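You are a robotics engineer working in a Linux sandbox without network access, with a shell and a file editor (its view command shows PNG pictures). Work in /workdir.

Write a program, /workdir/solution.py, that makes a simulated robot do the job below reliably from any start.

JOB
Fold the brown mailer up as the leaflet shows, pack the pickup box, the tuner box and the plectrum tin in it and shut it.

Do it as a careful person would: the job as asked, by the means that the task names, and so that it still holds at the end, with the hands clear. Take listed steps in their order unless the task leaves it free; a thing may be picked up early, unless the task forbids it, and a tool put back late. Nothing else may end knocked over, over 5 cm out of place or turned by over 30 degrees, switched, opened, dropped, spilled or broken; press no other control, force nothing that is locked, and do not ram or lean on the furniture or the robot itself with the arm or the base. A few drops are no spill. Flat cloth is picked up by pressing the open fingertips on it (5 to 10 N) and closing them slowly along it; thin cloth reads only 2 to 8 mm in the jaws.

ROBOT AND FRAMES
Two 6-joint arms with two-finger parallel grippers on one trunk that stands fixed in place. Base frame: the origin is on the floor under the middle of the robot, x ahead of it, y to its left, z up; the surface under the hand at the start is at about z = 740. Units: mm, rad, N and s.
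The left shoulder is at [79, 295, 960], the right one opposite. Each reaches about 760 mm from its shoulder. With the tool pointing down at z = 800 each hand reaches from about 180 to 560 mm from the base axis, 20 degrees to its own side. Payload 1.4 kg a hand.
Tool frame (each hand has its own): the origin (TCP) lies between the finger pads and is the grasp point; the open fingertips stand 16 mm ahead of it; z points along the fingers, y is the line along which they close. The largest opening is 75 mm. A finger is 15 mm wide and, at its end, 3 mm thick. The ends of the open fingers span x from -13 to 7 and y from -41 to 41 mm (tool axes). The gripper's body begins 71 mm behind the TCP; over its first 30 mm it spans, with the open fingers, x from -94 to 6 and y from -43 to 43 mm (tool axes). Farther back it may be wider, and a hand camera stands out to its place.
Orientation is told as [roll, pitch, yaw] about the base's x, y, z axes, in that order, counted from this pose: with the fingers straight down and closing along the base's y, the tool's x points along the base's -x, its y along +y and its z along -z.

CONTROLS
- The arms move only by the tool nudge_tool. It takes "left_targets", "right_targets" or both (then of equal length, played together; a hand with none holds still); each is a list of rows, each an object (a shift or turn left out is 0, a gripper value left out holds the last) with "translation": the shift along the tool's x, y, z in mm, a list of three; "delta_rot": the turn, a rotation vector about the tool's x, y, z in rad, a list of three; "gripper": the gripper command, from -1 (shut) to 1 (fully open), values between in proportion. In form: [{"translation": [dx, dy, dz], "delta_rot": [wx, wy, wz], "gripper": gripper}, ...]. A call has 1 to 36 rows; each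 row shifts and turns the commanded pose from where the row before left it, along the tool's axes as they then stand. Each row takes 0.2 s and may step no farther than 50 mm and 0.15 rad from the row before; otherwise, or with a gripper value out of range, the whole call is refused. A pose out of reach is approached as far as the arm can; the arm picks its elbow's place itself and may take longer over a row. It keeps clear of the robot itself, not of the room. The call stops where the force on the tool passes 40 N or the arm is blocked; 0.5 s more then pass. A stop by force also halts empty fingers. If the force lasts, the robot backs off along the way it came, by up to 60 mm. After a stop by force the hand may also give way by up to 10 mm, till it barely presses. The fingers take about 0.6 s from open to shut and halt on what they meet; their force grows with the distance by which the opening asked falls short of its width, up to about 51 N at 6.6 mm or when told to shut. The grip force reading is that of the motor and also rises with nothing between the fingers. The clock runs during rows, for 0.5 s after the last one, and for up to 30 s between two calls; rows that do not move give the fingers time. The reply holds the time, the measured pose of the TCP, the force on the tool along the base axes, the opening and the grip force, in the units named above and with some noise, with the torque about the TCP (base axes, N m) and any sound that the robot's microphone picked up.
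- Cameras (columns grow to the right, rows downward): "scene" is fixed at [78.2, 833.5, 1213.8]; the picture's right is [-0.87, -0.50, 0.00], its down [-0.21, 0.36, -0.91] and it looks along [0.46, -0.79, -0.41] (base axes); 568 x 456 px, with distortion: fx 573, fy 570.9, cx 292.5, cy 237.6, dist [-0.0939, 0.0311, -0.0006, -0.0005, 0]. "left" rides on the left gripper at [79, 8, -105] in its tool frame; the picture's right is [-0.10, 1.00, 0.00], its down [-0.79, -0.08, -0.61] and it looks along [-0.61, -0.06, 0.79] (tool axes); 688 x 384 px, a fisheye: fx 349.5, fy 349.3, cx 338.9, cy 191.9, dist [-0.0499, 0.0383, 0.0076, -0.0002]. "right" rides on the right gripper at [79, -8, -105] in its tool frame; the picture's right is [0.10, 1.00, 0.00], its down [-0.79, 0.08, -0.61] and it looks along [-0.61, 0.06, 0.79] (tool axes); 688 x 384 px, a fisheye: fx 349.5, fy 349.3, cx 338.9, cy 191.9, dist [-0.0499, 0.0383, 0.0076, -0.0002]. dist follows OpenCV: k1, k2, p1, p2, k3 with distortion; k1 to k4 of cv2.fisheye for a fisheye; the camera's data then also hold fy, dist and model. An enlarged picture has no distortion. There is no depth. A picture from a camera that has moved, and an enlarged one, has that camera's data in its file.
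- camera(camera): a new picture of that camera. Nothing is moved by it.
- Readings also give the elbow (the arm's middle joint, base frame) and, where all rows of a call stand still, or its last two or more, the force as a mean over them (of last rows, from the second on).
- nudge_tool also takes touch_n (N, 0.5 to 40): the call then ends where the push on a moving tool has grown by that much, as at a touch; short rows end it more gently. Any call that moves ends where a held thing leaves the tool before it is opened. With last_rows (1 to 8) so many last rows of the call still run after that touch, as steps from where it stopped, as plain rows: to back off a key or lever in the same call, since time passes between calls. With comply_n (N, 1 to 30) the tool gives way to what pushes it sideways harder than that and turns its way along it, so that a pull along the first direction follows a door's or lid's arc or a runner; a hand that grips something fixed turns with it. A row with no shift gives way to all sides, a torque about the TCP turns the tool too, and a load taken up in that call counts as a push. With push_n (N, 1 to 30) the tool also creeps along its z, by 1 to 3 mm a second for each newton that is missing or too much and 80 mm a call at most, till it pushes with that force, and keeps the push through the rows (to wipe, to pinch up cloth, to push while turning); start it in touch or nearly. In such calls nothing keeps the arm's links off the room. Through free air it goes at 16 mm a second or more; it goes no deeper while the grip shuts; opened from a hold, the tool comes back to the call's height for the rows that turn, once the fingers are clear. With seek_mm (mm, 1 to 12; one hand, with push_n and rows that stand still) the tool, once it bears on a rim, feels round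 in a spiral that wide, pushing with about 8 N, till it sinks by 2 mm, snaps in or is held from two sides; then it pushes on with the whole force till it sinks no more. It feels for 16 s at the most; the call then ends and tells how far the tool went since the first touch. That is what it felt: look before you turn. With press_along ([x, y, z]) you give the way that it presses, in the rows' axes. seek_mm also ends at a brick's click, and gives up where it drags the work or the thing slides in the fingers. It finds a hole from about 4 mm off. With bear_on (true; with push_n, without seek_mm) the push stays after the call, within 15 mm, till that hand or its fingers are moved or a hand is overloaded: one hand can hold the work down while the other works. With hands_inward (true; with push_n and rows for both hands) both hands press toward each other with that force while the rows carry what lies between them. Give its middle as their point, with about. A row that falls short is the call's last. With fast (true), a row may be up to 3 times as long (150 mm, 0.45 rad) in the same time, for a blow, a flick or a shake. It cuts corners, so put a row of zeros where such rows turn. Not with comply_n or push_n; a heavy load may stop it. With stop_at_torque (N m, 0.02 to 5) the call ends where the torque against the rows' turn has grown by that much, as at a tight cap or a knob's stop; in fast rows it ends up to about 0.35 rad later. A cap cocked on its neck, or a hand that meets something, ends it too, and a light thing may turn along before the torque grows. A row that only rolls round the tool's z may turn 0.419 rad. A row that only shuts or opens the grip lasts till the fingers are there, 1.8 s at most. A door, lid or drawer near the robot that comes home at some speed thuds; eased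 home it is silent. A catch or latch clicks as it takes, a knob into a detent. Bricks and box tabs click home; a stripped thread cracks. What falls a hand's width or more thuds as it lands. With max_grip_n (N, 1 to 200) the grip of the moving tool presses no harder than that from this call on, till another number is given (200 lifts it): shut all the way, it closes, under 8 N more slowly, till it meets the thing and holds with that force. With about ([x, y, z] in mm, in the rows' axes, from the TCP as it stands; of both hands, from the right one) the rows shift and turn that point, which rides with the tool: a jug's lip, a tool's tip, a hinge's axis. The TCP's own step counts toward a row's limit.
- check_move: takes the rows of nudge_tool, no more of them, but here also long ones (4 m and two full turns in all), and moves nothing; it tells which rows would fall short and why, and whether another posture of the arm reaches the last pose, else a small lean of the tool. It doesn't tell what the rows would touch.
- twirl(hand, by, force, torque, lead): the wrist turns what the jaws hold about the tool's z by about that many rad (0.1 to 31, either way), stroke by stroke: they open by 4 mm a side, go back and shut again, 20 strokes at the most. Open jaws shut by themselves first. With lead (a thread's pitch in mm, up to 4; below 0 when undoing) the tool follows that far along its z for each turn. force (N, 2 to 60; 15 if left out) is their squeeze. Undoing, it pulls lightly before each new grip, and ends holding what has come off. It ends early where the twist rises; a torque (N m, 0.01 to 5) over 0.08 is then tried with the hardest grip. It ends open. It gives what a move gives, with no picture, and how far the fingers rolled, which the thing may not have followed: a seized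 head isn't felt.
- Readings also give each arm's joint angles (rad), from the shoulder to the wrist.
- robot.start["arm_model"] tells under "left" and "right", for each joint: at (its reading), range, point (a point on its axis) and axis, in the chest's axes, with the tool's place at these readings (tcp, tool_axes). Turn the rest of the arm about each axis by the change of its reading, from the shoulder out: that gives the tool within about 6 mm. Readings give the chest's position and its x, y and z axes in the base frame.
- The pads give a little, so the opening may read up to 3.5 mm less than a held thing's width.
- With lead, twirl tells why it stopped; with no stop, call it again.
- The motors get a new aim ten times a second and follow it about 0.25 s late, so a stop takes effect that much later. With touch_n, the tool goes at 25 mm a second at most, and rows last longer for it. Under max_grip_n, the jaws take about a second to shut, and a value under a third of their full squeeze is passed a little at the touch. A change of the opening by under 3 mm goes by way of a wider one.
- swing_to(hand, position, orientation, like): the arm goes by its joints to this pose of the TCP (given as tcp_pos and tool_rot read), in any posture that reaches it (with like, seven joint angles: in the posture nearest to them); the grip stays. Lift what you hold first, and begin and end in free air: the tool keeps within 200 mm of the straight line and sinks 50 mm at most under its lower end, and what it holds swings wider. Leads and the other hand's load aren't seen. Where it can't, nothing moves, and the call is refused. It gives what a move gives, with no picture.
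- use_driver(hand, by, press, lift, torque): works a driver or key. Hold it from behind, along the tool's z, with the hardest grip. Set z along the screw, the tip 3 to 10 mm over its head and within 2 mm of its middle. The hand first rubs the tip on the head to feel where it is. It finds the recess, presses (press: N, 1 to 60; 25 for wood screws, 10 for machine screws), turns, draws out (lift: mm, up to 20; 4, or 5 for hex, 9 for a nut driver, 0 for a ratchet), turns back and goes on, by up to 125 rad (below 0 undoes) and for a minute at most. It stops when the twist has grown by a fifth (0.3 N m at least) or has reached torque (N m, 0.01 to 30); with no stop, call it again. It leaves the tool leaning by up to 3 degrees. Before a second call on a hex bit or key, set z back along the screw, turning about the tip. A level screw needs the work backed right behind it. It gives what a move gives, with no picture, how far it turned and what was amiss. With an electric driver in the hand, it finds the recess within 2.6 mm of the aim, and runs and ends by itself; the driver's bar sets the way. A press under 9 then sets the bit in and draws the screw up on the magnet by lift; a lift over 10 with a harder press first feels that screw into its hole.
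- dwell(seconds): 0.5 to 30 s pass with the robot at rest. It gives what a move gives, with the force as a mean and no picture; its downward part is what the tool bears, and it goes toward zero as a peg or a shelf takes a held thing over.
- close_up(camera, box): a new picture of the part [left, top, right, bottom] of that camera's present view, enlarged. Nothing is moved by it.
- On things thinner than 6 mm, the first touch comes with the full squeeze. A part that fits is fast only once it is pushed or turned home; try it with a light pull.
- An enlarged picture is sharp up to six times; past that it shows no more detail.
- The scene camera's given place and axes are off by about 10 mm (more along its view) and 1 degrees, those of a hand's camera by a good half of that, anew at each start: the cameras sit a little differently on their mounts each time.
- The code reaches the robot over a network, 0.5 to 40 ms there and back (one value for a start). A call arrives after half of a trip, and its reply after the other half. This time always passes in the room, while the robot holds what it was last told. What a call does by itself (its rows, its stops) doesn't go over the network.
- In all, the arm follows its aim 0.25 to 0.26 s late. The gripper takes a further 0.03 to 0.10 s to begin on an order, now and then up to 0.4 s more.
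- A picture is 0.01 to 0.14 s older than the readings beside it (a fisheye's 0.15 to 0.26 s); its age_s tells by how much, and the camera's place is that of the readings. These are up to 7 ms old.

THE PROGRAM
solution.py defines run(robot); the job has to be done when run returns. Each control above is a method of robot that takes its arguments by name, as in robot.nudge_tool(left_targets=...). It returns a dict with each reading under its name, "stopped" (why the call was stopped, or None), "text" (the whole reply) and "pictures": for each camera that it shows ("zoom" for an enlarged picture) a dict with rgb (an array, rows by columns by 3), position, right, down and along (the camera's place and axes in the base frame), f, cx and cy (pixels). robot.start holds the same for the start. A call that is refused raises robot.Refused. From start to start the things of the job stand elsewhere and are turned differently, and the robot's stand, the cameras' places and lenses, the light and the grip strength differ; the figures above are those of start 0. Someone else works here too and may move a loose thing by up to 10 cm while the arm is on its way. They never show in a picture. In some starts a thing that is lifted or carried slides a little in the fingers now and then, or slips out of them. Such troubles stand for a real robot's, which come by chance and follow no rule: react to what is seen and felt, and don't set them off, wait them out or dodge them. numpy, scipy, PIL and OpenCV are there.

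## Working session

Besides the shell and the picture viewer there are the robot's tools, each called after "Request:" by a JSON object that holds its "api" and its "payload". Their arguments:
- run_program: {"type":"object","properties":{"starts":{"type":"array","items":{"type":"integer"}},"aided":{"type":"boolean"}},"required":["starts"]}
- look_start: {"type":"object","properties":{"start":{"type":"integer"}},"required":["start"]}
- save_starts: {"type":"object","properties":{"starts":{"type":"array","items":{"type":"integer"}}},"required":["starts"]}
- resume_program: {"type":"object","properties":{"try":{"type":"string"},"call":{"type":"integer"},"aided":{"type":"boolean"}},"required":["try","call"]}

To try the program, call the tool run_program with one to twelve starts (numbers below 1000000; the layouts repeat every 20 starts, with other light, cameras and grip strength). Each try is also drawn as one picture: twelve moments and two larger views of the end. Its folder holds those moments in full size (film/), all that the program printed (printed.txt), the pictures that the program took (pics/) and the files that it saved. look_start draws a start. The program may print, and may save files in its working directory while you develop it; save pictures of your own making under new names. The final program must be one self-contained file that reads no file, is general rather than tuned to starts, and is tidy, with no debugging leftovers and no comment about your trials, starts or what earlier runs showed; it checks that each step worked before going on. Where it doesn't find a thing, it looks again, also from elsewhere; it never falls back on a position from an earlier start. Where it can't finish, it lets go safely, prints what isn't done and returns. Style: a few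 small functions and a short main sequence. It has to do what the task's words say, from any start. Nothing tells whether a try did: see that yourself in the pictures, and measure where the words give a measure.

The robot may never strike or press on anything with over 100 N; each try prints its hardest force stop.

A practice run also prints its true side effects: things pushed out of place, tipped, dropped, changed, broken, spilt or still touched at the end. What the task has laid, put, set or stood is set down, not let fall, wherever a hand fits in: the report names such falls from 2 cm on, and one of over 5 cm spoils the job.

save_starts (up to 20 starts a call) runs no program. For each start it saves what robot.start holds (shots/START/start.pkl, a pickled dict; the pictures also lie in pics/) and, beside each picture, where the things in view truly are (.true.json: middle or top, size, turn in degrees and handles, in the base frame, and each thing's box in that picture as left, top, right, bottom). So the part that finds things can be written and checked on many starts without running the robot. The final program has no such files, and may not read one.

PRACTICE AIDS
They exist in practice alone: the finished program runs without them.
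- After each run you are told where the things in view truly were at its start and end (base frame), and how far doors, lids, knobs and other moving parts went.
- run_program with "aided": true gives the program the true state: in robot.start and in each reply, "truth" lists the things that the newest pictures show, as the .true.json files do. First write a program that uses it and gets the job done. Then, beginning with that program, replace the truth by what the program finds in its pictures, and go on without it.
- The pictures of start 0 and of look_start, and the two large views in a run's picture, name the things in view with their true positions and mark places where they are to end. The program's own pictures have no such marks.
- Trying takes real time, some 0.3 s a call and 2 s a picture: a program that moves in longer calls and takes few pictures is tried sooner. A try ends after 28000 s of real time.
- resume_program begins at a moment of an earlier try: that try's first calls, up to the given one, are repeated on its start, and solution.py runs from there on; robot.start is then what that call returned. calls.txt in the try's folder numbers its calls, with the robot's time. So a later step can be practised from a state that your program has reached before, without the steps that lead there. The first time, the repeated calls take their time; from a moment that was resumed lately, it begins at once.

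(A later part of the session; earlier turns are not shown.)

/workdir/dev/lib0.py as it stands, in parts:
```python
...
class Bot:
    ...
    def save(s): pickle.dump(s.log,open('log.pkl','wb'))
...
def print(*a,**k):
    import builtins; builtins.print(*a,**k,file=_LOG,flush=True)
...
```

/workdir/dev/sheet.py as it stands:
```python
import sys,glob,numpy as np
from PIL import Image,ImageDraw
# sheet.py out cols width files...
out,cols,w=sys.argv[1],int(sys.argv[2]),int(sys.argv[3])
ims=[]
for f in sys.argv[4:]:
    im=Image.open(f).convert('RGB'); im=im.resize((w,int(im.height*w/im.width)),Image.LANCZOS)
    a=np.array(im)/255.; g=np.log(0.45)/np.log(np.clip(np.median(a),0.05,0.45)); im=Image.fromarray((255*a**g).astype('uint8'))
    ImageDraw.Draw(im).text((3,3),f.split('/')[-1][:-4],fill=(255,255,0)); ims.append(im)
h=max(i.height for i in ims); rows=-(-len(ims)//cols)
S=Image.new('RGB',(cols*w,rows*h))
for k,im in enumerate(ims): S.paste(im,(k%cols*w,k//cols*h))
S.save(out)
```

View /workdir/start0/pics/000_scene.png

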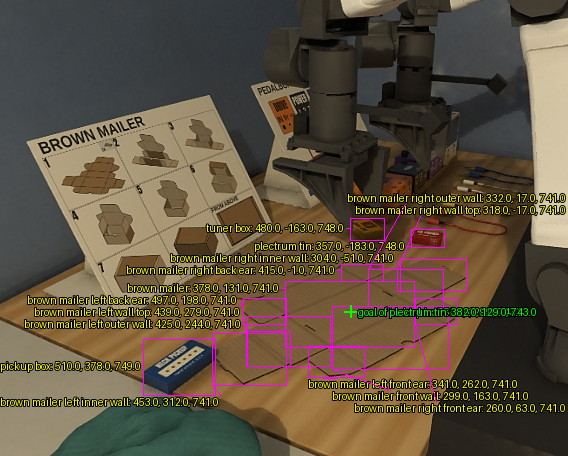

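```bash
cd /workdir; ls runs pics; ls runs/002* runs/002*/pics | head -50; cat shots/4/pics/000_left.true.json | head -c 3000
```

```text
pics:

runs:
002_start0
003_start0
004_start0
005_start0
006_start4
007_start4
008_start4
009_start4
010_start4
011_start4
runs/002_start0:
calls.txt
film
film.png
pics
printed.txt
solution.py
z0.png
z1.png
z2.png
z3.png
z4.png
z5.png
z6.png

runs/002_start0/pics:
000_left.json
000_left.png
000_right.json
000_right.png
000_scene.json
000_scene.png
001_zoom.json
001_zoom.png
002_zoom.json
002_zoom.png
003_zoom.json
003_zoom.png
004_zoom.json
004_zoom.png
005_zoom.json
005_zoom.png
006_zoom.json
006_zoom.png
007_zoom.json
007_zoom.png
{"time_s": 0.0, "things": [{"name": "brown mailer", "centre": [350.0, 23.0, 741.0], "size": [176.0, 103.0, 3.0], "yaw": -88.0, "tilt": 0, "foot_top_z": [740.0, 743.0], "box": [211, 58, 375, 155]}, {"name": "pickup box", "centre": [485.0, 279.0, 749.0], "size": [90.0, 44.0, 18.0], "yaw": 94.0, "tilt": 0, "foot_top_z": [740.0, 758.0], "box": [463, 165, 523, 202]}, {"name": "brown mailer inside", "top": [354.0, 23.0, 743.0], "size": [132.0, 76.0], "yaw": -88.0}, {"name": "tuner box", "centre": [460.0, -209.0, 748.0], "size": [64.0, 46.0, 17.0], "yaw": -97.0, "tilt": 0, "foot_top_z": [740.0, 757.0], "box": [139, 180, 185, 212]}, {"name": "plectrum tin", "centre": [578.0, -170.0, 748.0], "size": [59.0, 39.0, 16.0], "yaw": 2.0, "tilt": 0, "foot_top_z": [740.0, 756.0]}, {"name": "brown mailer right inner wall", "centre": [355.0, -173.0, 741.0], "handles": [[356.0, -199.0, 741.0]], "moves": "turns", "axis": [-1.0, -0.03, 0.0], "pivot": [354.0, -140.0, 741.0], "now": -0.0, "shut_open": [90.0, 0.0], "box": [123, 93, 192, 165]}, {"name": "brown mailer right wall top", "centre": [354.0, -137.0, 741.0], "moves": "turns",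 "axis": [-1.0, -0.03, 0.0], "pivot": [354.0, -133.0, 741.0], "now": -0.0, "shut_open": [90.0, 0.0], "box": [161, 93, 196, 161]}, {"name": "brown mailer right outer wall", "centre": [353.0, -99.0, 741.0], "moves": "turns", "axis": [-1.0, -0.03, 0.0], "pivot": [352.0, -65.0, 741.0], "now": -0.0, "shut_open": [90.0, 0.0], "box": [162, 80, 241, 162]}, {"name": "red plug", "centre": [383.0, -325.0, 747.0], "size": [14.0, 14.0, 66.0], "yaw": -90.0, "tilt": 90, "foot_top_z": [740.0, 754.0], "box": [78, 145, 100, 182]}, {"name": "brown mailer right front ear", "centre": [269.0, -87.0, 741.0], "handles": [[273.0, -103.0, 741.0]], "moves": "turns", "axis": [-1.0, -0.03, 0.0], "pivot": [266.0, -64.0, 741.0], "now": -0.0, "shut_open": [90.0, 0.0], "box": [167, 28, 222, 90]}, {"name": "brown mailer right back ear", "centre": [437.0, -82.0, 741.0], "handles": [[434.0, -99.0, 741.0]], "moves": "turns", "axis": [-1.0, -0.03, 0.0], "pivot": [438.0, -59.0, 741.0], "now": 0.0, "shut_open": [90.0, 0.0], "box": [210, 155, 254, 192]}, {"name": "brown mailer left front ear", "centre": [263.0, 128.0, 741.0], "handles": [[266.0, 145.0, 741.0]], "moves": "turns", "axis": [1.0, 0.03, 0.0], "pivot": [261.0, 106.0, 741.0], "now": -0.0, "shut_open": [90.0, 0.0], "box": [355, 0, 406, 58]}, {"name": "red patch lead", "centre": [284.0, -355.0, 743.0], "corners": [[236.0, -335.0, 742.0], [237.0, -381.0, 742.0], [352.0, -385.0, 747.0], [352.0, -325.0, 747.0]], "top_z": 748.0, "box": [23, 67, 90, 156]}, {"name": "brown mailer front wall", "centre": [265.0, 21.0, 741.0], "moves": "turns", "axis": [-0.03, 1.0, 0.0], "pivot": [298.0, 22.0, 741.0], "now": 0.0, "shut_open": [90.0, 0.0], "box": [196, 0, 364, 84]}, {"name": "red plug", "centre": [383.0, -385.0, 747.0], "size": [14.0, 14.0, 66.0], "yaw": -90.0, "tilt":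 90, "foot_top_z": [740.0, 754.0], "box": [56, 150, 77, 185]}, {"nam
```

View /workdir/shots/4/pics/000_left.png

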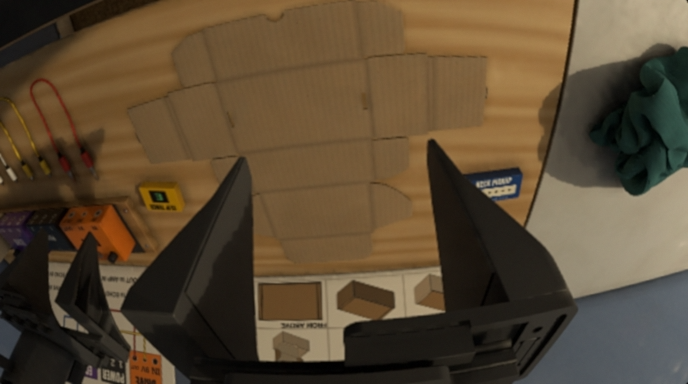

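```bash
cd /workdir; python3 dev/sheet.py /tmp/g.png 3 560 runs/002_start0/z[0-5].png; python3 -c "
import pickle
st=pickle.load(open('shots/4/start.pkl','rb'))
print(st.keys()); print(st['text'][:3000])
"
```

```text
dict_keys(['stopped', 'text', 'time_s', 'left_tcp_pos', 'left_tool_rot', 'left_ft_force', 'left_wrist_torque', 'left_grip_width', 'left_grasp_force', 'left_joint angles', 'left_elbow', 'right_tcp_pos', 'right_tool_rot', 'right_ft_force', 'right_wrist_torque', 'right_grip_width', 'right_grasp_force', 'right_joint angles', 'right_elbow', 'chest position', 'chest axes', 'pictures', 'arm_model'])
time_s: 0.0
left_tcp_pos: [256.3, 92.4, 1008.7]
left_tool_rot: [-0.002, 0.004, 0.0]
left_ft_force: [0.0, 0.1, -0.2]
left_wrist_torque: [0.0, 0.0, 0.0]
left_grip_width: 75.1
left_grasp_force: 0.0
left_joint angles: [0.71, 0.182, 0.0, 1.513, 1.449, 1.567, 0.71]
left_elbow: [109.2, 254.6, 1222.1]
right_tcp_pos: [347.1, -189.1, 951.5]
right_tool_rot: [0.0, -0.002, -0.002]
right_ft_force: [0.7, 0.9, -0.5]
right_wrist_torque: [-0.02, 0.04, -0.03]
right_grip_width: 75.0
right_grasp_force: 0.1
right_joint angles: [0.323, 0.297, 0.0, 1.597, 1.246, 1.573, 0.325]
right_elbow: [154.0, -267.2, 1214.1]
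chest position: [0.1, -0.2, 960.0]
chest axes: [[1.0, 0.0, 0.0], [0.0, 1.0, 0.0], [0.0, 0.0, 1.0]]
```

View /tmp/g.png

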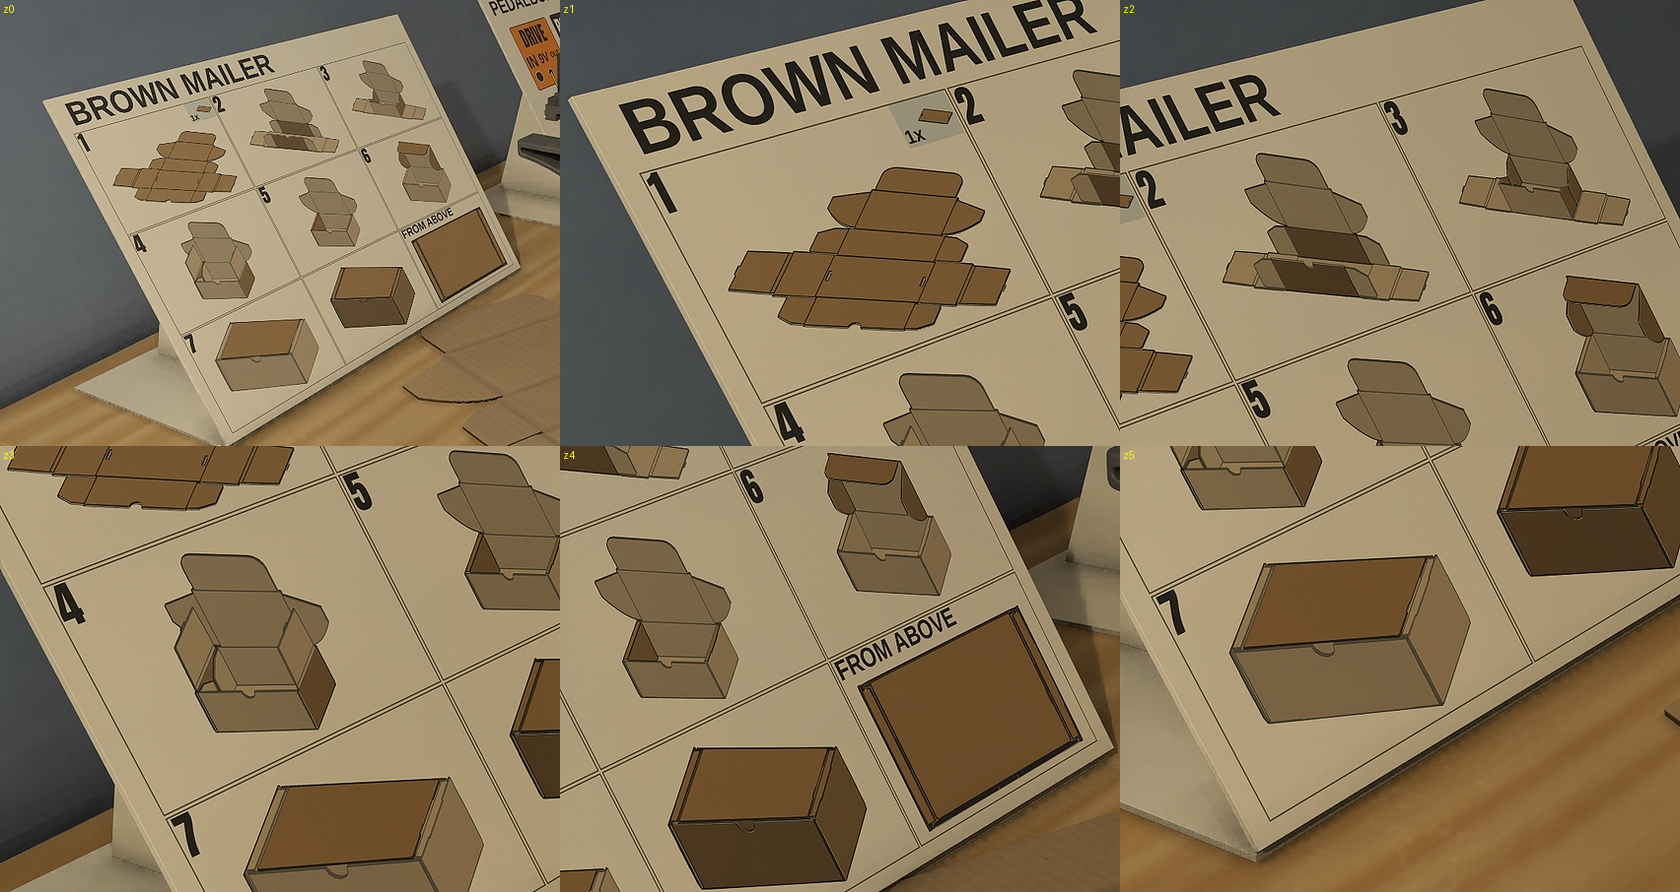

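```bash
cd /workdir; python3 dev/sheet.py /tmp/g.png 4 480 $(for i in $(seq 0 19); do echo shots/$i/pics/000_left.png; done); cat /tmp/r.py | head -80
```

```text
import os; os.chdir('/tmp'); exec(open('/workdir/dev/lib0.py').read()); os.chdir('/workdir'); del print
from scipy.optimize import minimize
from scipy.ndimage import map_coordinates, gaussian_filter
L=pickle.load(open('runs/005_start0/log.pkl','rb'))
P=[l for l in L if l[0]=='pic']
T={}
for l in P: T.update(l[2])
a=np.array(T['left inner wall']['centre'])-T['right inner wall']['centre']; yaw=np.degrees(np.arctan2(a[1],a[0]))-90; print(yaw)
B=rz(yaw); c=np.array([378.3,130.7,740])
for n in ['lid','tuck flap','left lid wing']: print(n,{k:(np.array(T[n][k]).reshape(-1,3)-c)@B for k in('centre','pivot','handles') if k in T[n]})
segs=[((51.5,-80),(51.5,80)),((-51.5,-80),(-51.5,80)),((119.5,-70),(119.5,70))]
for s in (1,-1): segs+=[((-45,88*s),(-15,88*s)),((45,88*s),(15,88*s)),((60,85*s),(112,85*s)),((-60,85*s),(-112,85*s)),((128,77.5*s),(205,77.5*s)),((-45,159.5*s),(45,159.5*s))]
pts=np.vstack([np.linspace(a,b,40) for a,b in segs]); pts=np.c_[pts,3+0*pts[:,0]]
u,v=np.meshgrid(np.arange(-130,300,.25),np.arange(240,-240,-.25))
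G=np.stack([u.ravel(),v.ravel(),3+0*u.ravel()],1)
for i in [0,2,3,4]:
    p=P[i][1]; g=np.log(p['rgb'].astype(float).sum(2)+20)
    ok=(p['rgb'][...,0]>1.25*p['rgb'][...,2]); ok=cv2.erode(ok.astype('u1'),np.ones((15,15)))
    def W(x,X): 
        X=X@B.T+c-p['position']; return X@Rot.from_rotvec(x[3:]/300).as_matrix().T+x[:3]+p['position']
    def cost(x,f):
        m=project(p,W(x,pts)); return map_coordinates(f,m.T[::-1],order=1).mean()
    f=np.clip(gaussian_filter(g,3)-gaussian_filter(g,9),-.03,.03)*ok
    best=min([(cost(np.array([dx,dy,dz,0,0,r]),f),dx,dy,dz,r) for dx in range(-20,21,3) for dy in range(-20,21,3) for dz in range(-20,21,5) for r in range(-18,19,6)])
    x=np.array([*best[1:4],0,0,best[4]],float)
    for k in range(3): x=minimize(cost,x,args=(f,),method='Nelder-Mead',options=dict(initial_simplex=np.vstack([x,x+3*np.eye(6)]),xatol=.02,fatol=1e-7)).x
    print(i,x,cost(x,f))
    m=project(p,W(x,G)).reshape(*u.shape,2).astype('f4')
    o=cv2.remap(p['rgb'],m[...,0],m[...,1],cv2.INTER_CUBIC); o=np.clip((o.astype(float)-30)*1.9,0,255).astype('u1')
    for uu in range(-120,300,10):
        for vv in range(-230,240,10): cv2.circle(o,((uu+130)*4,(240-vv)*4),3 if uu%50==0 and vv%50==0 else 1,(0,0,255),-1)
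    np.save(f'/tmp/r{i}.npy',o)
a=np.load('/tmp/r4.npy')[1100:1920,100:1720]; b=np.load('/tmp/r2.npy')[900:1600,0:1720]
Image.fromarray(np.vstack([np.load('/tmp/r4.npy')[1100:1920],b])).save('/tmp/t.png')
```

View /tmp/g.png

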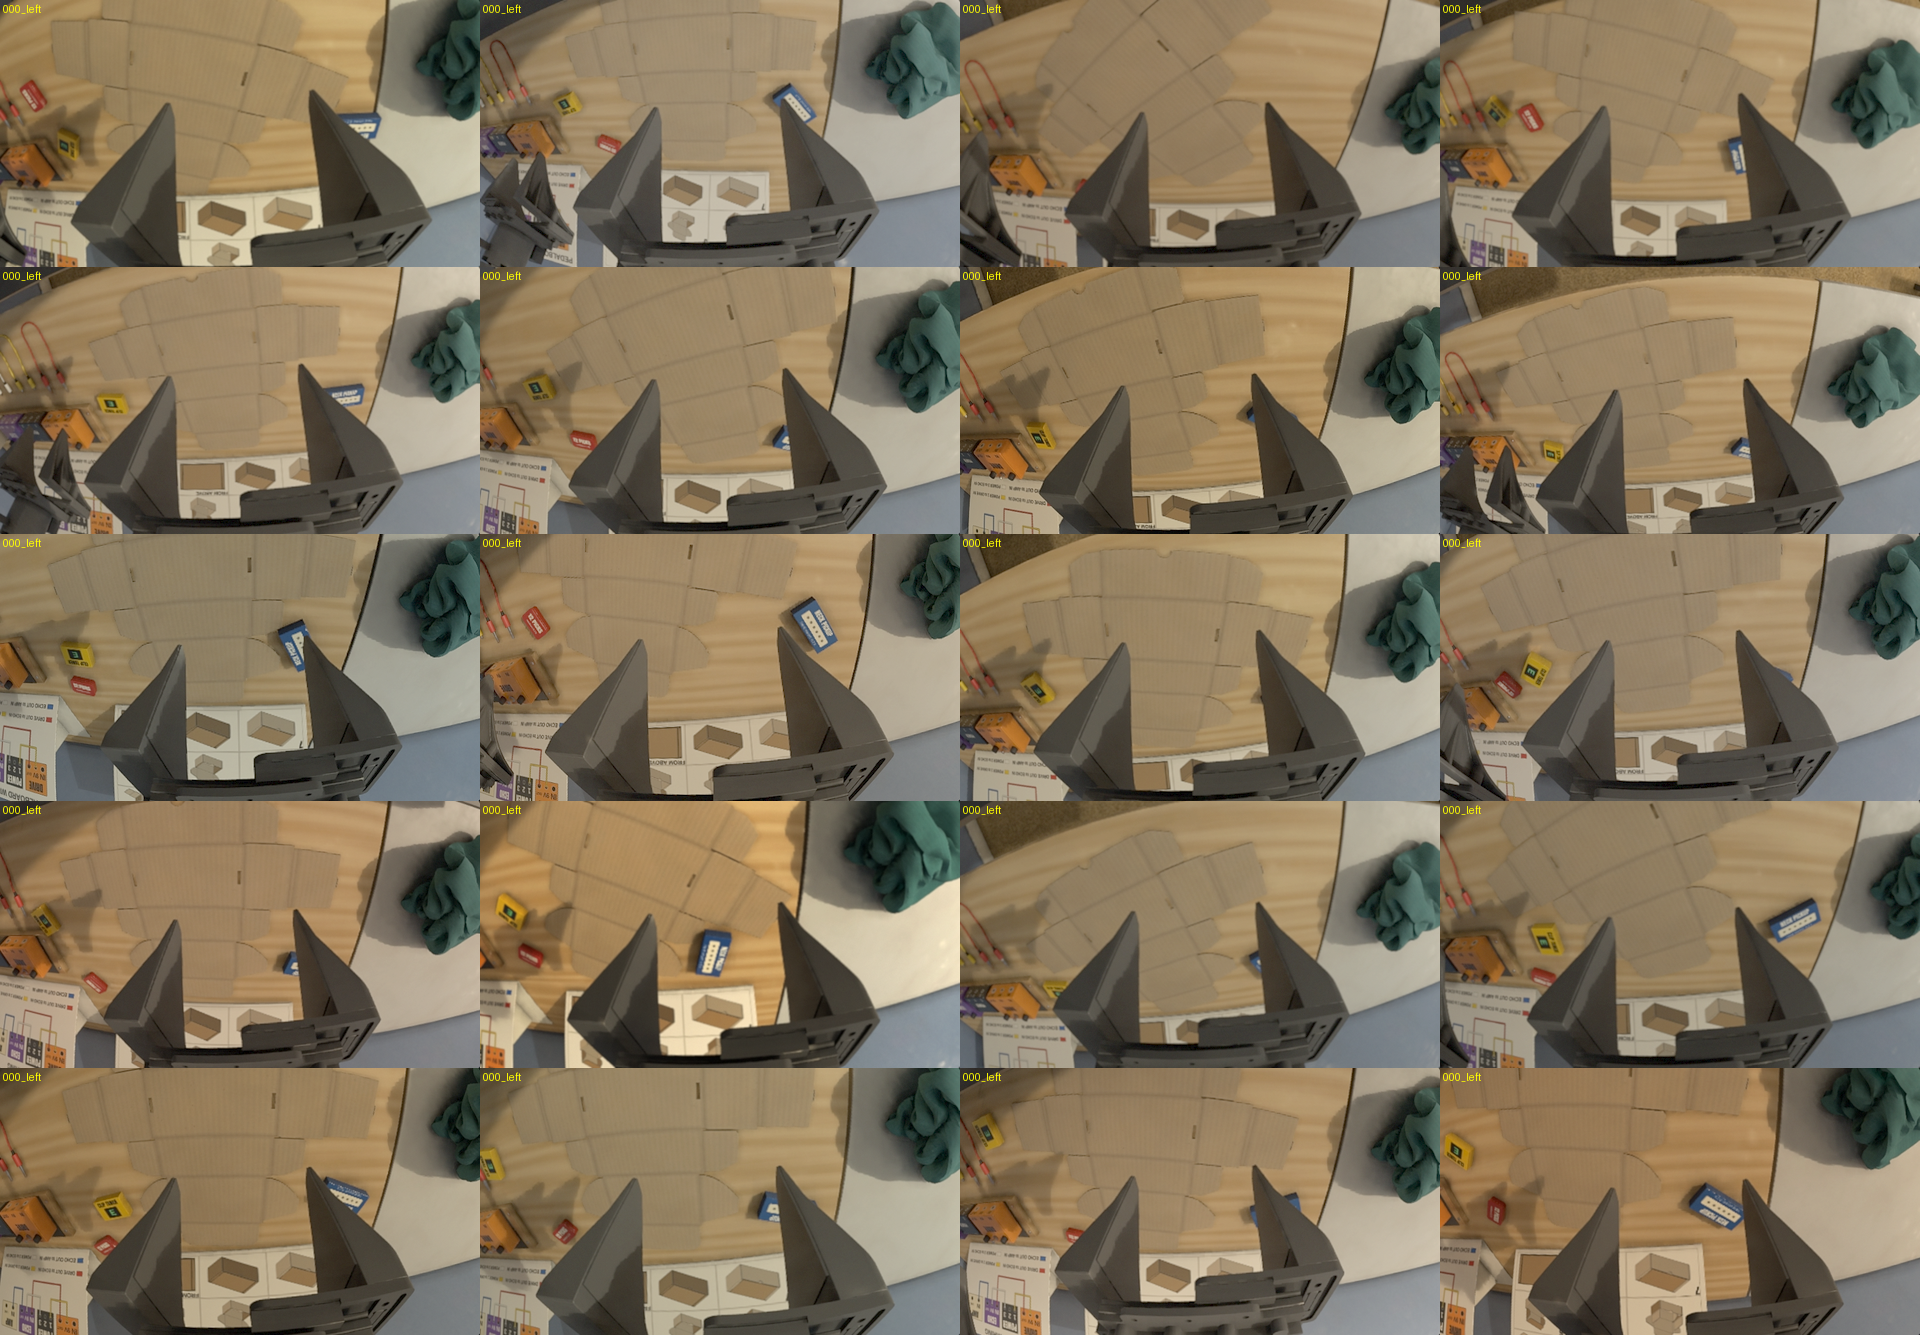

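```bash
cd /workdir; cat > /tmp/c.py <<'E'
import numpy as np,cv2
from PIL import Image
out=[]
for i in [2,4,8,13,14,19]:
    a=np.asarray(Image.open(f'shots/{i}/pics/000_left.png').convert('RGB')).astype('f4')+4
    L=np.log(cv2.GaussianBlur(a,(0,0),1))
    s=0.5*(L[...,0]+L[...,1])-L[...,2]; h=L[...,0]-L[...,1]; g=L.mean(2); g=g-cv2.GaussianBlur(g,(0,0),8)
    m=np.median(s[:150]); mh=np.median(h[:150])
    out.append(np.hstack([128+(s-m)*600,128+(h-mh)*1500,128+g*1200])[:290])
Image.fromarray(np.clip(np.vstack(out),0,255).astype('u1')).save('/tmp/g.png')
E
python3 /tmp/c.py
```

```text
(no output)
```

View /tmp/g.png

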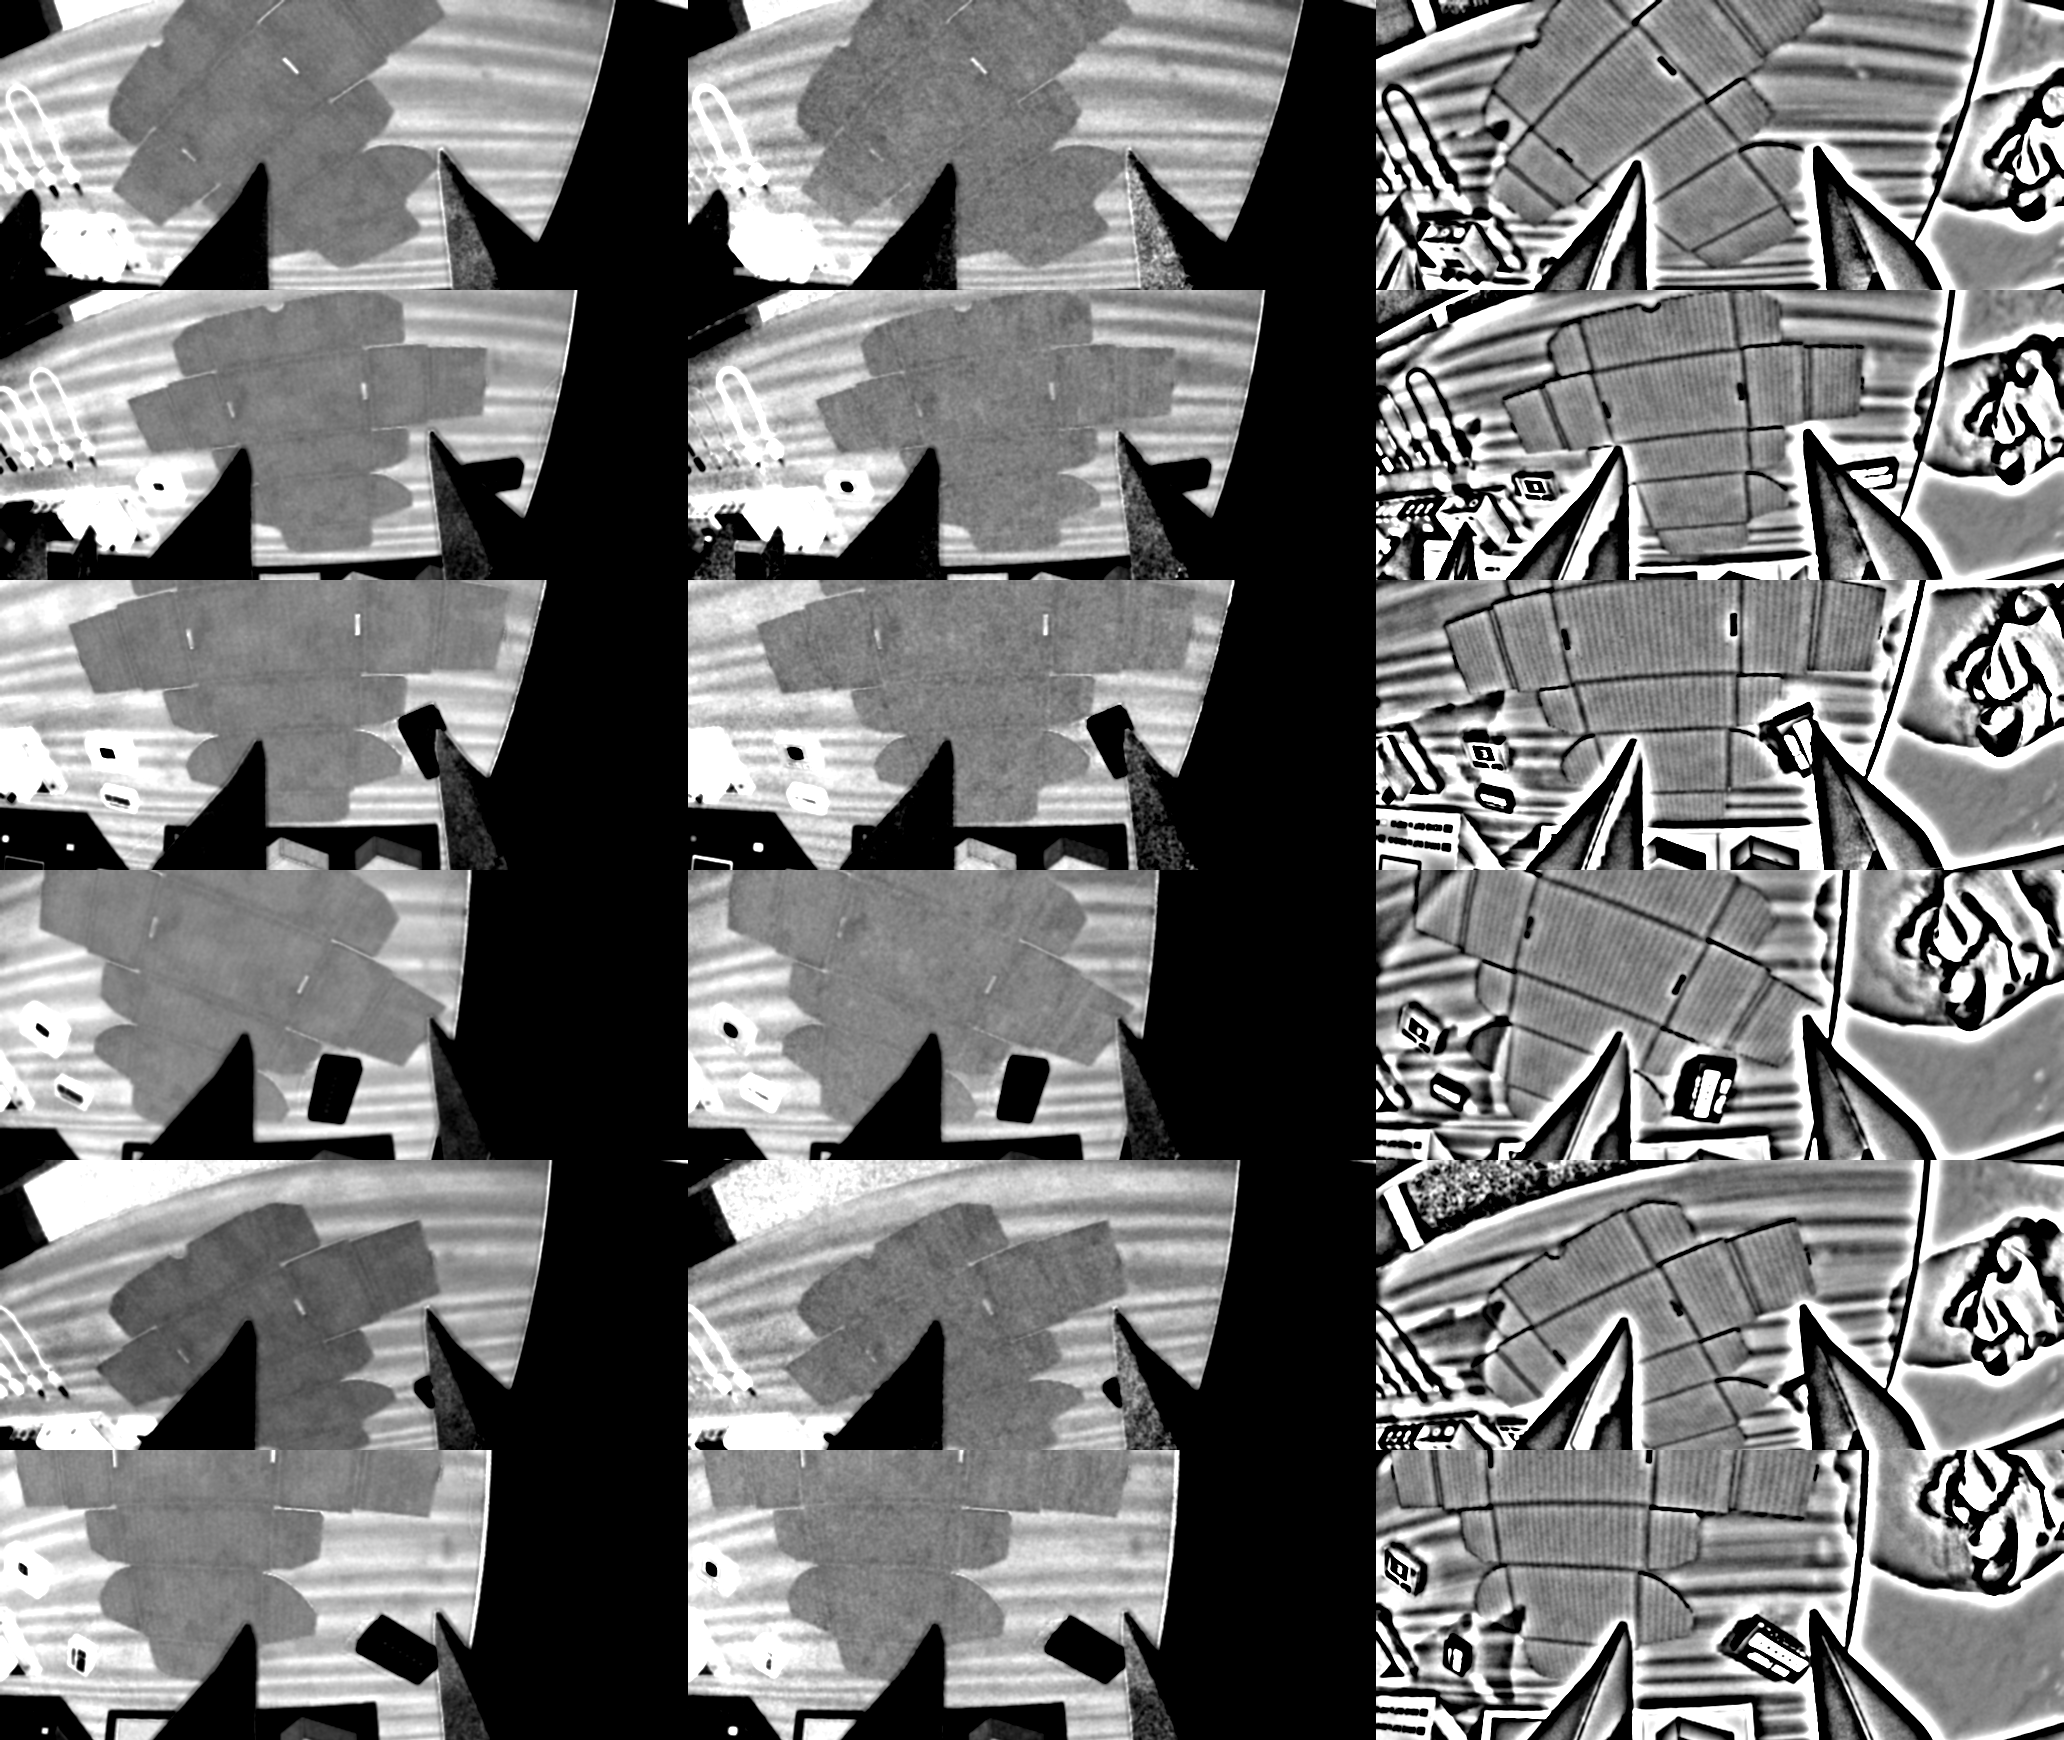

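```bash
cd /workdir
cat > dev/vis.py <<'E'
import numpy as np, cv2
from scipy.spatial.transform import Rotation as Rot
from scipy.ndimage import map_coordinates
from scipy.optimize import least_squares
def rz(d): return Rot.from_euler('z',d,degrees=True).as_matrix()
def lens(p,C):
    x,y,z=C[...,0],C[...,1],C[...,2]
    d=p.get('dist'); m=p.get('model')
    if m=='fisheye':
        r=np.hypot(x,y)+1e-9; t=np.minimum(np.arctan2(r,z),1.4); k=t*(1+d[0]*t**2+d[1]*t**4+d[2]*t**6+d[3]*t**8)/r; u,v=x*k,y*k
    else:
        z=np.maximum(z,1e-3); u,v=np.clip(x/z,-2,2),np.clip(y/z,-2,2)
        if m=='radial':
            r2=u*u+v*v; k=1+d[0]*r2+d[1]*r2**2+d[4]*r2**3
            u,v=u*k+2*d[2]*u*v+d[3]*(r2+2*u*u),v*k+d[2]*(r2+2*v*v)+2*d[3]*u*v
    return np.stack([p['cx']+p['f']*u,p['cy']+p.get('fy',p['f'])*v],-1)
def campose(p): return np.array(p['position'],float),Rot.from_matrix(np.stack([p['right'],p['down'],p['along']],1)).as_matrix()
def sample(img,px): return cv2.remap(img,px[...,0].astype('f4'),px[...,1].astype('f4'),cv2.INTER_LINEAR,borderValue=np.nan)
def maps(p):
    L=np.log(cv2.GaussianBlur(p['rgb'].astype('f4')+4,(0,0),0.8))
    return .5*(L[...,0]+L[...,1])-L[...,2],L[...,0]-L[...,1],L.mean(2)
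HALF=[(-119.5,12),(-119.5,85),(-117,87),(-115.5,109),(-100.5,131.5),(-58.5,131.5),(-54.5,127.5),(-53,133),(-53,156),(-49,163),(-46,229),(46,229),(49,163),(53,156),(53,133),
      (54.5,127.5),(58.5,131.5),(100.5,131.5),(115.5,109),(117,87),(121,80),(126,97),(140,115),(163,134),(189,134),(209,77.5),(218.9,77.5),(221,72.5),(263,72.5),(275,67),(280,55),(280,0)]
CREASE=[((51.5,0),(51.5,80)),((-51.5,0),(-51.5,80)),((119.5,0),(119.5,72)),((218.9,0),(218.9,68)),((-48,88),(-16,88)),((48,88),(16,88)),((60,85),(112,85)),((-60,85),(-112,85)),((128,77.5),(205,77.5))]
def samples(segs,step=6):
    P=[];T=[]
    for a,b in segs:
        a,b=np.array(a,float),np.array(b,float); L=np.linalg.norm(b-a); n=int(L//step)
        for k in range(n): P.append(a+(b-a)*(k+.5)/n); T.append((b-a)/L)
    return np.array(P),np.array(T)
def blank():
    P,T=samples(zip(HALF,HALF[1:])); N=np.c_[-T[:,1],T[:,0]]
    Q,U=samples(CREASE); M=np.c_[-U[:,1],U[:,0]]
    kind=np.r_[np.zeros(len(P)),np.ones(len(Q))]
    P,N=np.vstack([P,Q]),np.vstack([N,M])
    P,N,kind=np.vstack([P,P*[1,-1]]),np.vstack([N,N*[1,-1]]),np.r_[kind,kind]
    return np.c_[P,np.full(len(P),3.)],np.c_[N,np.zeros(len(P))],kind
def valid(p,c,R):
    s,h,g=maps(p)
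    G=np.stack(np.meshgrid(np.arange(230,520,4.),np.arange(-200,240,4.),743.),-1)[:,:,0]
    px=lens(p,(G-c)@R); ss,hh=sample(s,px),sample(h,px)
    ok=ss>np.nanpercentile(ss,85)-.35
    ms,mh=np.median(ss[ok]),np.median(hh[ok])
    m=cv2.erode(((abs(s-ms-.04)<.22)&(abs(h-mh)<.12)).astype('u1'),np.ones((5,5)))>0
    return np.where(m,s,np.nan).astype('f4'),np.where(m,g,np.nan).astype('f4')
def coarse(p,c,R,s):
    P,N,kind=blank(); P,N=P[kind==0],N[kind==0]
    st=4.; xs,ys=np.arange(0,800,st),np.arange(-480,500,st)
    G=np.stack(np.meshgrid(xs,ys,743.,indexing='ij'),-1)[:,:,0]
    top=sample(s,lens(p,(G-c)@R)); gx,gy=[cv2.GaussianBlur(np.nan_to_num(np.clip(g,-.03,.03)),(0,0),1.2) for g in np.gradient(top)]
    I,J=np.meshgrid(np.arange(50,116),np.arange(75,171),indexing='ij'); best=(-1,)
    for yaw in range(-48,49,3):
        B=rz(yaw); k=np.round(P@B.T/st).astype(int); n=N@B.T; sc=0
        for (i,j,_),(a,b,_) in zip(k,n):
            if 50+i>=0 and 75+j>=0 and 116+i<=len(xs) and 171+j<=len(ys): sc=sc+a*gx[50+i:116+i,75+j:171+j]+b*gy[50+i:116+i,75+j:171+j]
        m=np.unravel_index(sc.argmax(),sc.shape)
        best=max(best,(sc[m],xs[I[m]],ys[J[m]],yaw))
    return best
def refine(p,c,R,box,s,g,dbg=None):
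    """camera pose (c,R) moved so that the blank at box fits"""
    P,N,kind=blank(); B=rz(box[2]); X=P@B.T+[box[0],box[1],740]; N=N@B.T; T=np.cross([0,0,1],N)
    def pose(x): return c+x[:3],Rot.from_rotvec(x[3:]).as_matrix()@R
    x=np.zeros(6)
    for rng in (14,9,5,3,3):
        c1,R1=pose(x); d=np.arange(-rng-3,rng+3.1,.5)
        Y=X[:,None,None]+N[:,None,None]*d[None,:,None,None]+T[:,None,None]*np.array([-2,0,2.])[None,None,:,None]
        px=lens(p,(Y-c1)@R1).reshape(len(X),-1,2)
        ps,pg=[sample(m,px).reshape(len(X),len(d),3).mean(2) for m in (s,g)]
        st=np.array([-1,-1,-1,-1,-1,-.5,0,.5,1,1,1,1,1])/5.5; rd=np.array([1,1,.6,0,-.6,-1.2,-1.6,-1.2,-.6,0,.6,1,1])/5.2
        w=np.lib.stride_tricks.sliding_window_view
        r=np.where(kind[:,None]==0,w(ps,13,1)@st,w(pg,13,1)@rd); good=np.isfinite(r).mean(1)>.7
        r=np.nan_to_num(r); k=r.argmax(1); i=np.arange(len(r)); v=r[i,k]; kk=np.clip(k,1,r.shape[1]-2)
        good&=(v>.015)&(k==kk)
        off=d[6+k]+.25*(r[i,kk-1]-r[i,kk+1])/np.minimum(r[i,kk-1]+r[i,kk+1]-2*v,-1e-6)
        Q=X+N*off[:,None]; q=lens(p,(Q-c1)@R1)[good]; t=lens(p,(Q+T-c1)@R1)[good]-q; n=np.c_[-t[:,1],t[:,0]]/np.linalg.norm(t,axis=1)[:,None]
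        def res(x):
            c2,R2=pose(x); return np.r_[((lens(p,(X[good]-c2)@R2)-q)*n).sum(1),x[:3]/40,x[3:]/.15]
        o=least_squares(res,x,loss='cauchy',f_scale=rng/5,x_scale=[1,1,1,.003,.003,.003]); x=o.x
    e=o.fun[:-6]
    if dbg is not None: dbg.update(off=off,good=good,px=lens(p,(X-pose(x)[0])@pose(x)[1]))
    return *pose(x),int((abs(e)<1).sum()),int(good.sum()),np.median(abs(e))
E
cat > dev/t1.py <<'E'
import sys,pickle,json,time; sys.path.insert(0,'dev')
from vis import *
np.set_printoptions(precision=1,suppress=True,linewidth=160)
OFF=[]
for i in range(20):
    st=pickle.load(open(f'shots/{i}/start.pkl','rb'))
    T={}
    for cam in ['scene','left','right']:
        T.update({t['name']:t for t in json.load(open(f'shots/{i}/pics/000_{cam}.true.json'))['things']})
    t=T['brown mailer']; box=(*t['centre'][:2],(t['yaw']+90+180)%360-180)
    for cam in ['left','right']:
        t0=time.time(); p=st['pictures'][cam]; c,R=campose(p); s,g=valid(p,c,R); b=coarse(p,c,R,s); D={}
        c1,R1,n,m,e=refine(p,c,R,b[1:],s,g,D)
        # move into the true frame
        M=rz(box[2]-b[3]); c1=M@(c1-[b[1],b[2],0])+[box[0],box[1],0]; R1=M@R1
        tcp=np.array(st[cam+'_tcp_pos']); dt=c1+R1@R.T@(tcp-c)-tcp
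        print(i,cam[0],f'{b[0]:.2f}',np.array(b[1:])-box,n,m,f'{e:.2f}','dcam',c1-c,'dtcp',dt,np.degrees(Rot.from_matrix(R1@R.T).as_rotvec()),f'{time.time()-t0:.1f}s')
        if n>150: OFF.append(np.where(D['good'],D['off'],np.nan))
np.save('/tmp/off.npy',OFF)
E
python3 dev/t1.py
```

```text
0 l 3.12 [-10.   5.   4.] 263 300 0.32 dcam [ 8.8  2.6 -8.7] dtcp [10.1 -2.9 -7.2] [-0.9 -1.  -2.7] 0.6s
0 r 2.72 [-2.  1.  1.] 257 287 0.27 dcam [-6.9  5.4  8.4] dtcp [-6.2  2.1  8.7] [-1.3 -0.3 -0.7] 0.4s
1 l 2.31 [-15.  43.  -2.] 301 333 0.31 dcam [-11.9  -9.7   2.7] dtcp [ -7.2 -17.    7.2] [-3.6 -2.7 -0.6] 0.5s
1 r 1.56 [33. 11. -8.] 218 243 0.23 dcam [ 7.1 -6.5 -5.9] dtcp [ 4.2  1.3 -7.2] [-1.2  0.8  7.3] 0.5s
2 l 2.01 [-17.   8.   0.] 304 324 0.26 dcam [-7.1 -9.4  2.8] dtcp [-1.8 -7.7  7. ] [ 0.1 -2.9  1.1] 0.5s
2 r 2.88 [ 7. -4.  0.] 258 284 0.31 dcam [-5.   2.8  0.8] dtcp [-4.7  3.4  1.1] [-0.4 -0.3  1. ] 0.5s
3 l 3.81 [-3. -2. -2.] 292 324 0.35 dcam [ 6.4 -2.5 -2.6] dtcp [ 5.8 -0.5 -3.2] [-0.   0.4  1.5] 0.3s
3 r 2.03 [13.  2.  4.] 275 294 0.24 dcam [ 8.3 -3.2 -2. ] dtcp [ 3.7 -5.6 -5.4] [-0.1  2.6 -1.8] 0.3s
4 l 3.17 [-14.   9.   1.] 313 336 0.27 dcam [-4.6 -6.2 -2. ] dtcp [-0.2 -7.1  1.5] [-0.6 -2.4  0.1] 0.4s
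4 r 1.65 [ -6. -15.   4.] 236 254 0.22 dcam [ 2.4  2.8 13.5] dtcp [-1.5  0.8 10.6] [ 1.3  2.3 -3.3] 0.3s
5 l 3.03 [ 5.  6. -3.] 287 314 0.29 dcam [ 2.7 -3.4  1.8] dtcp [ 0.8 -2.6  0.3] [-0.6  1.1  1.4] 0.4s
5 r 2.29 [ 9. 26. -3.] 226 266 0.35 dcam [ 3.1 -4.4  6.4] dtcp [ 2.7 -9.4  5.9] [-3.9  0.2  1.6] 0.3s
6 l 2.72 [ 14. -21.   3.] 309 326 0.29 dcam [0.6 6.  0.6] dtcp [-0.9  7.9 -0.7] [ 1.6  0.8 -0.7] 0.4s
6 r 1.33 [22.  3. -3.] 152 160 0.17 dcam [-6.8  7.1  4.7] dtcp [-7.6  6.1  4.1] [-0.7  0.4  0.2] 0.4s
7 l 3.44 [  5. -20.   0.] 320 344 0.28 dcam [-3.8 -6.8 -1.6] dtcp [-3.5 -0.2 -1.7] [ 2.2 -0.1  1.8] 0.5s
7 r 1.75 [29. 12.  0.] 256 290 0.33 dcam [-2.5 -4.2 15.4] dtcp [-10.8  -6.8   9.3] [-1.7  4.5  0.4] 0.4s
8 l 2.00 [-35.   2.  -4.] 250 279 0.31 dcam [-11.1 -22.4  -2.9] dtcp [ -0.3 -11.6   5.6] [ 1.2 -5.8  5.9] 0.3s
8 r 2.20 [ 5.  6. -1.] 201 238 0.27 dcam [ 3.4 -2.2  6.9] dtcp [ 2.1 -4.   5.8] [-1.2  0.7  0.4] 0.3s
9 l 2.09 [  5. -17.   2.] 228 251 0.25 dcam [12.6  7.  -0.6] dtcp [ 7.8  6.8 -4.1] [ 0.6  2.6 -1. ] 0.4s
9 r 1.51 [-11. -13.   2.] 186 207 0.32 dcam [  5.5   2.9 -11.3] dtcp [  6.8   3.9 -10.3] [ 1.4 -0.6 -1.2] 0.3s
10 l 2.50 [  5. -20.   5.] 302 330 0.32 dcam [ 9.7 10.4 -1. ] dtcp [ 6.6 10.2 -3.2] [ 2.2  1.5 -3.1] 0.3s
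10 r 1.05 [-47. -48.   5.] 151 161 0.26 dcam [-5.3 12.5 46.4] dtcp [-5.4  6.5 46.1] [-1.8  0.1 -1.9] 0.3s
11 l 2.50 [-14. -18.   5.] 265 291 0.27 dcam [3.1 1.6 0.8] dtcp [6.  2.3 3. ] [ 2.2 -1.8 -2.3] 0.3s
11 r 1.21 [22. 34. -4.] 239 264 0.27 dcam [ 1.6 -2.8 -6.4] dtcp [ -1.2 -10.6  -8.7] [-2.8  1.5 -1.9] 0.3s
12 l 2.64 [ 3.  1. -4.] 308 337 0.31 dcam [-16.5  -5.8  13.9] dtcp [-16.1  -2.3  14. ] [-1.2  0.   4.2] 0.4s
12 r 2.27 [19.  9. -1.] 252 272 0.20 dcam [-2.9  2.3  7.8] dtcp [-5.8 -0.   5.5] [-1.8  1.5  0.8] 0.4s
13 l 2.26 [ -7. -34.   1.] 258 281 0.20 dcam [ 3.8 -1.1  1.8] dtcp [3.4 7.2 1.3] [3.  0.3 2. ] 0.3s
13 r 1.15 [-23. -62.   4.] 207 217 0.14 dcam [-0.1  0.8 -1.9] dtcp [-0.1  9.5 -0.9] [ 3.9 -0.1  1. ] 0.4s
14 l 3.07 [-10. -14.   4.] 296 314 0.30 dcam [-3.4 -0.2  0.9] dtcp [1.4 2.7 4.5] [ 3.6 -2.8 -2.5] 0.3s
14 r 2.84 [  2. -10.   1.] 267 299 0.37 dcam [ 3.5 -2.7 -5.4] dtcp [ 1.7  0.5 -6.5] [ 2.3  1.  -0.9] 0.3s
15 l 3.30 [-7.  1. -4.] 270 292 0.29 dcam [-5.5 -5.5  0.8] dtcp [-3.6 -0.6  1.9] [ 0.5 -0.9  2.8] 0.3s
15 r 1.65 [-15. -27.   2.] 194 218 0.29 dcam [-2.1 11.5 -7.7] dtcp [ 2.1 12.5 -4.3] [ 1.5 -2.2 -1.2] 0.3s
16 l 2.90 [-9. 12.  0.] 231 281 0.36 dcam [ 1.2 -2.  -4.1] dtcp [ 3.8 -5.2 -1.8] [-0.8 -1.5 -1.2] 0.3s
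16 r 0.87 [3. 0. 6.] 62 66 0.14 dcam [-87.7  -5.9  92.1] dtcp [-85.  -24.5  94.7] [-6.5 -1.6 -4.7] 0.3s
17 l 2.23 [11. -7.  1.] 244 274 0.41 dcam [14.6 12.  -7.2] dtcp [  9.7   7.8 -10.4] [-0.5  2.4 -2.5] 0.3s
17 r 1.91 [ 7. 13. -2.] 231 256 0.20 dcam [ 0.8  3.1 -7.3] dtcp [ 1.2  0.3 -7.2] [-1.1 -0.1 -0.5] 0.8s
18 l 1.37 [-29.  14.  -4.] 288 313 0.32 dcam [-13.   -5.4   5.5] dtcp [-6.6 -7.2 10.8] [-1.6 -3.5  0.7] 0.5s
18 r 1.77 [-21. -34.   5.] 225 255 0.22 dcam [-11.    1.8  -7.8] dtcp [-6.3  5.2 -3.8] [ 4.6 -2.3 -3.4] 0.4s
19 l 2.40 [ 7. -8.  0.] 215 243 0.30 dcam [ 2.3 -0.8 -0.7] dtcp [-0.7  1.1 -3.1] [0.7 1.7 0.4] 0.4s
19 r 1.02 [-33. -20.   9.] 76 81 0.25 dcam [-45.3  66.6  48.3] dtcp [-42.2  42.5  52.2] [-7.8 -2.1 -7. ] 0.4s
```

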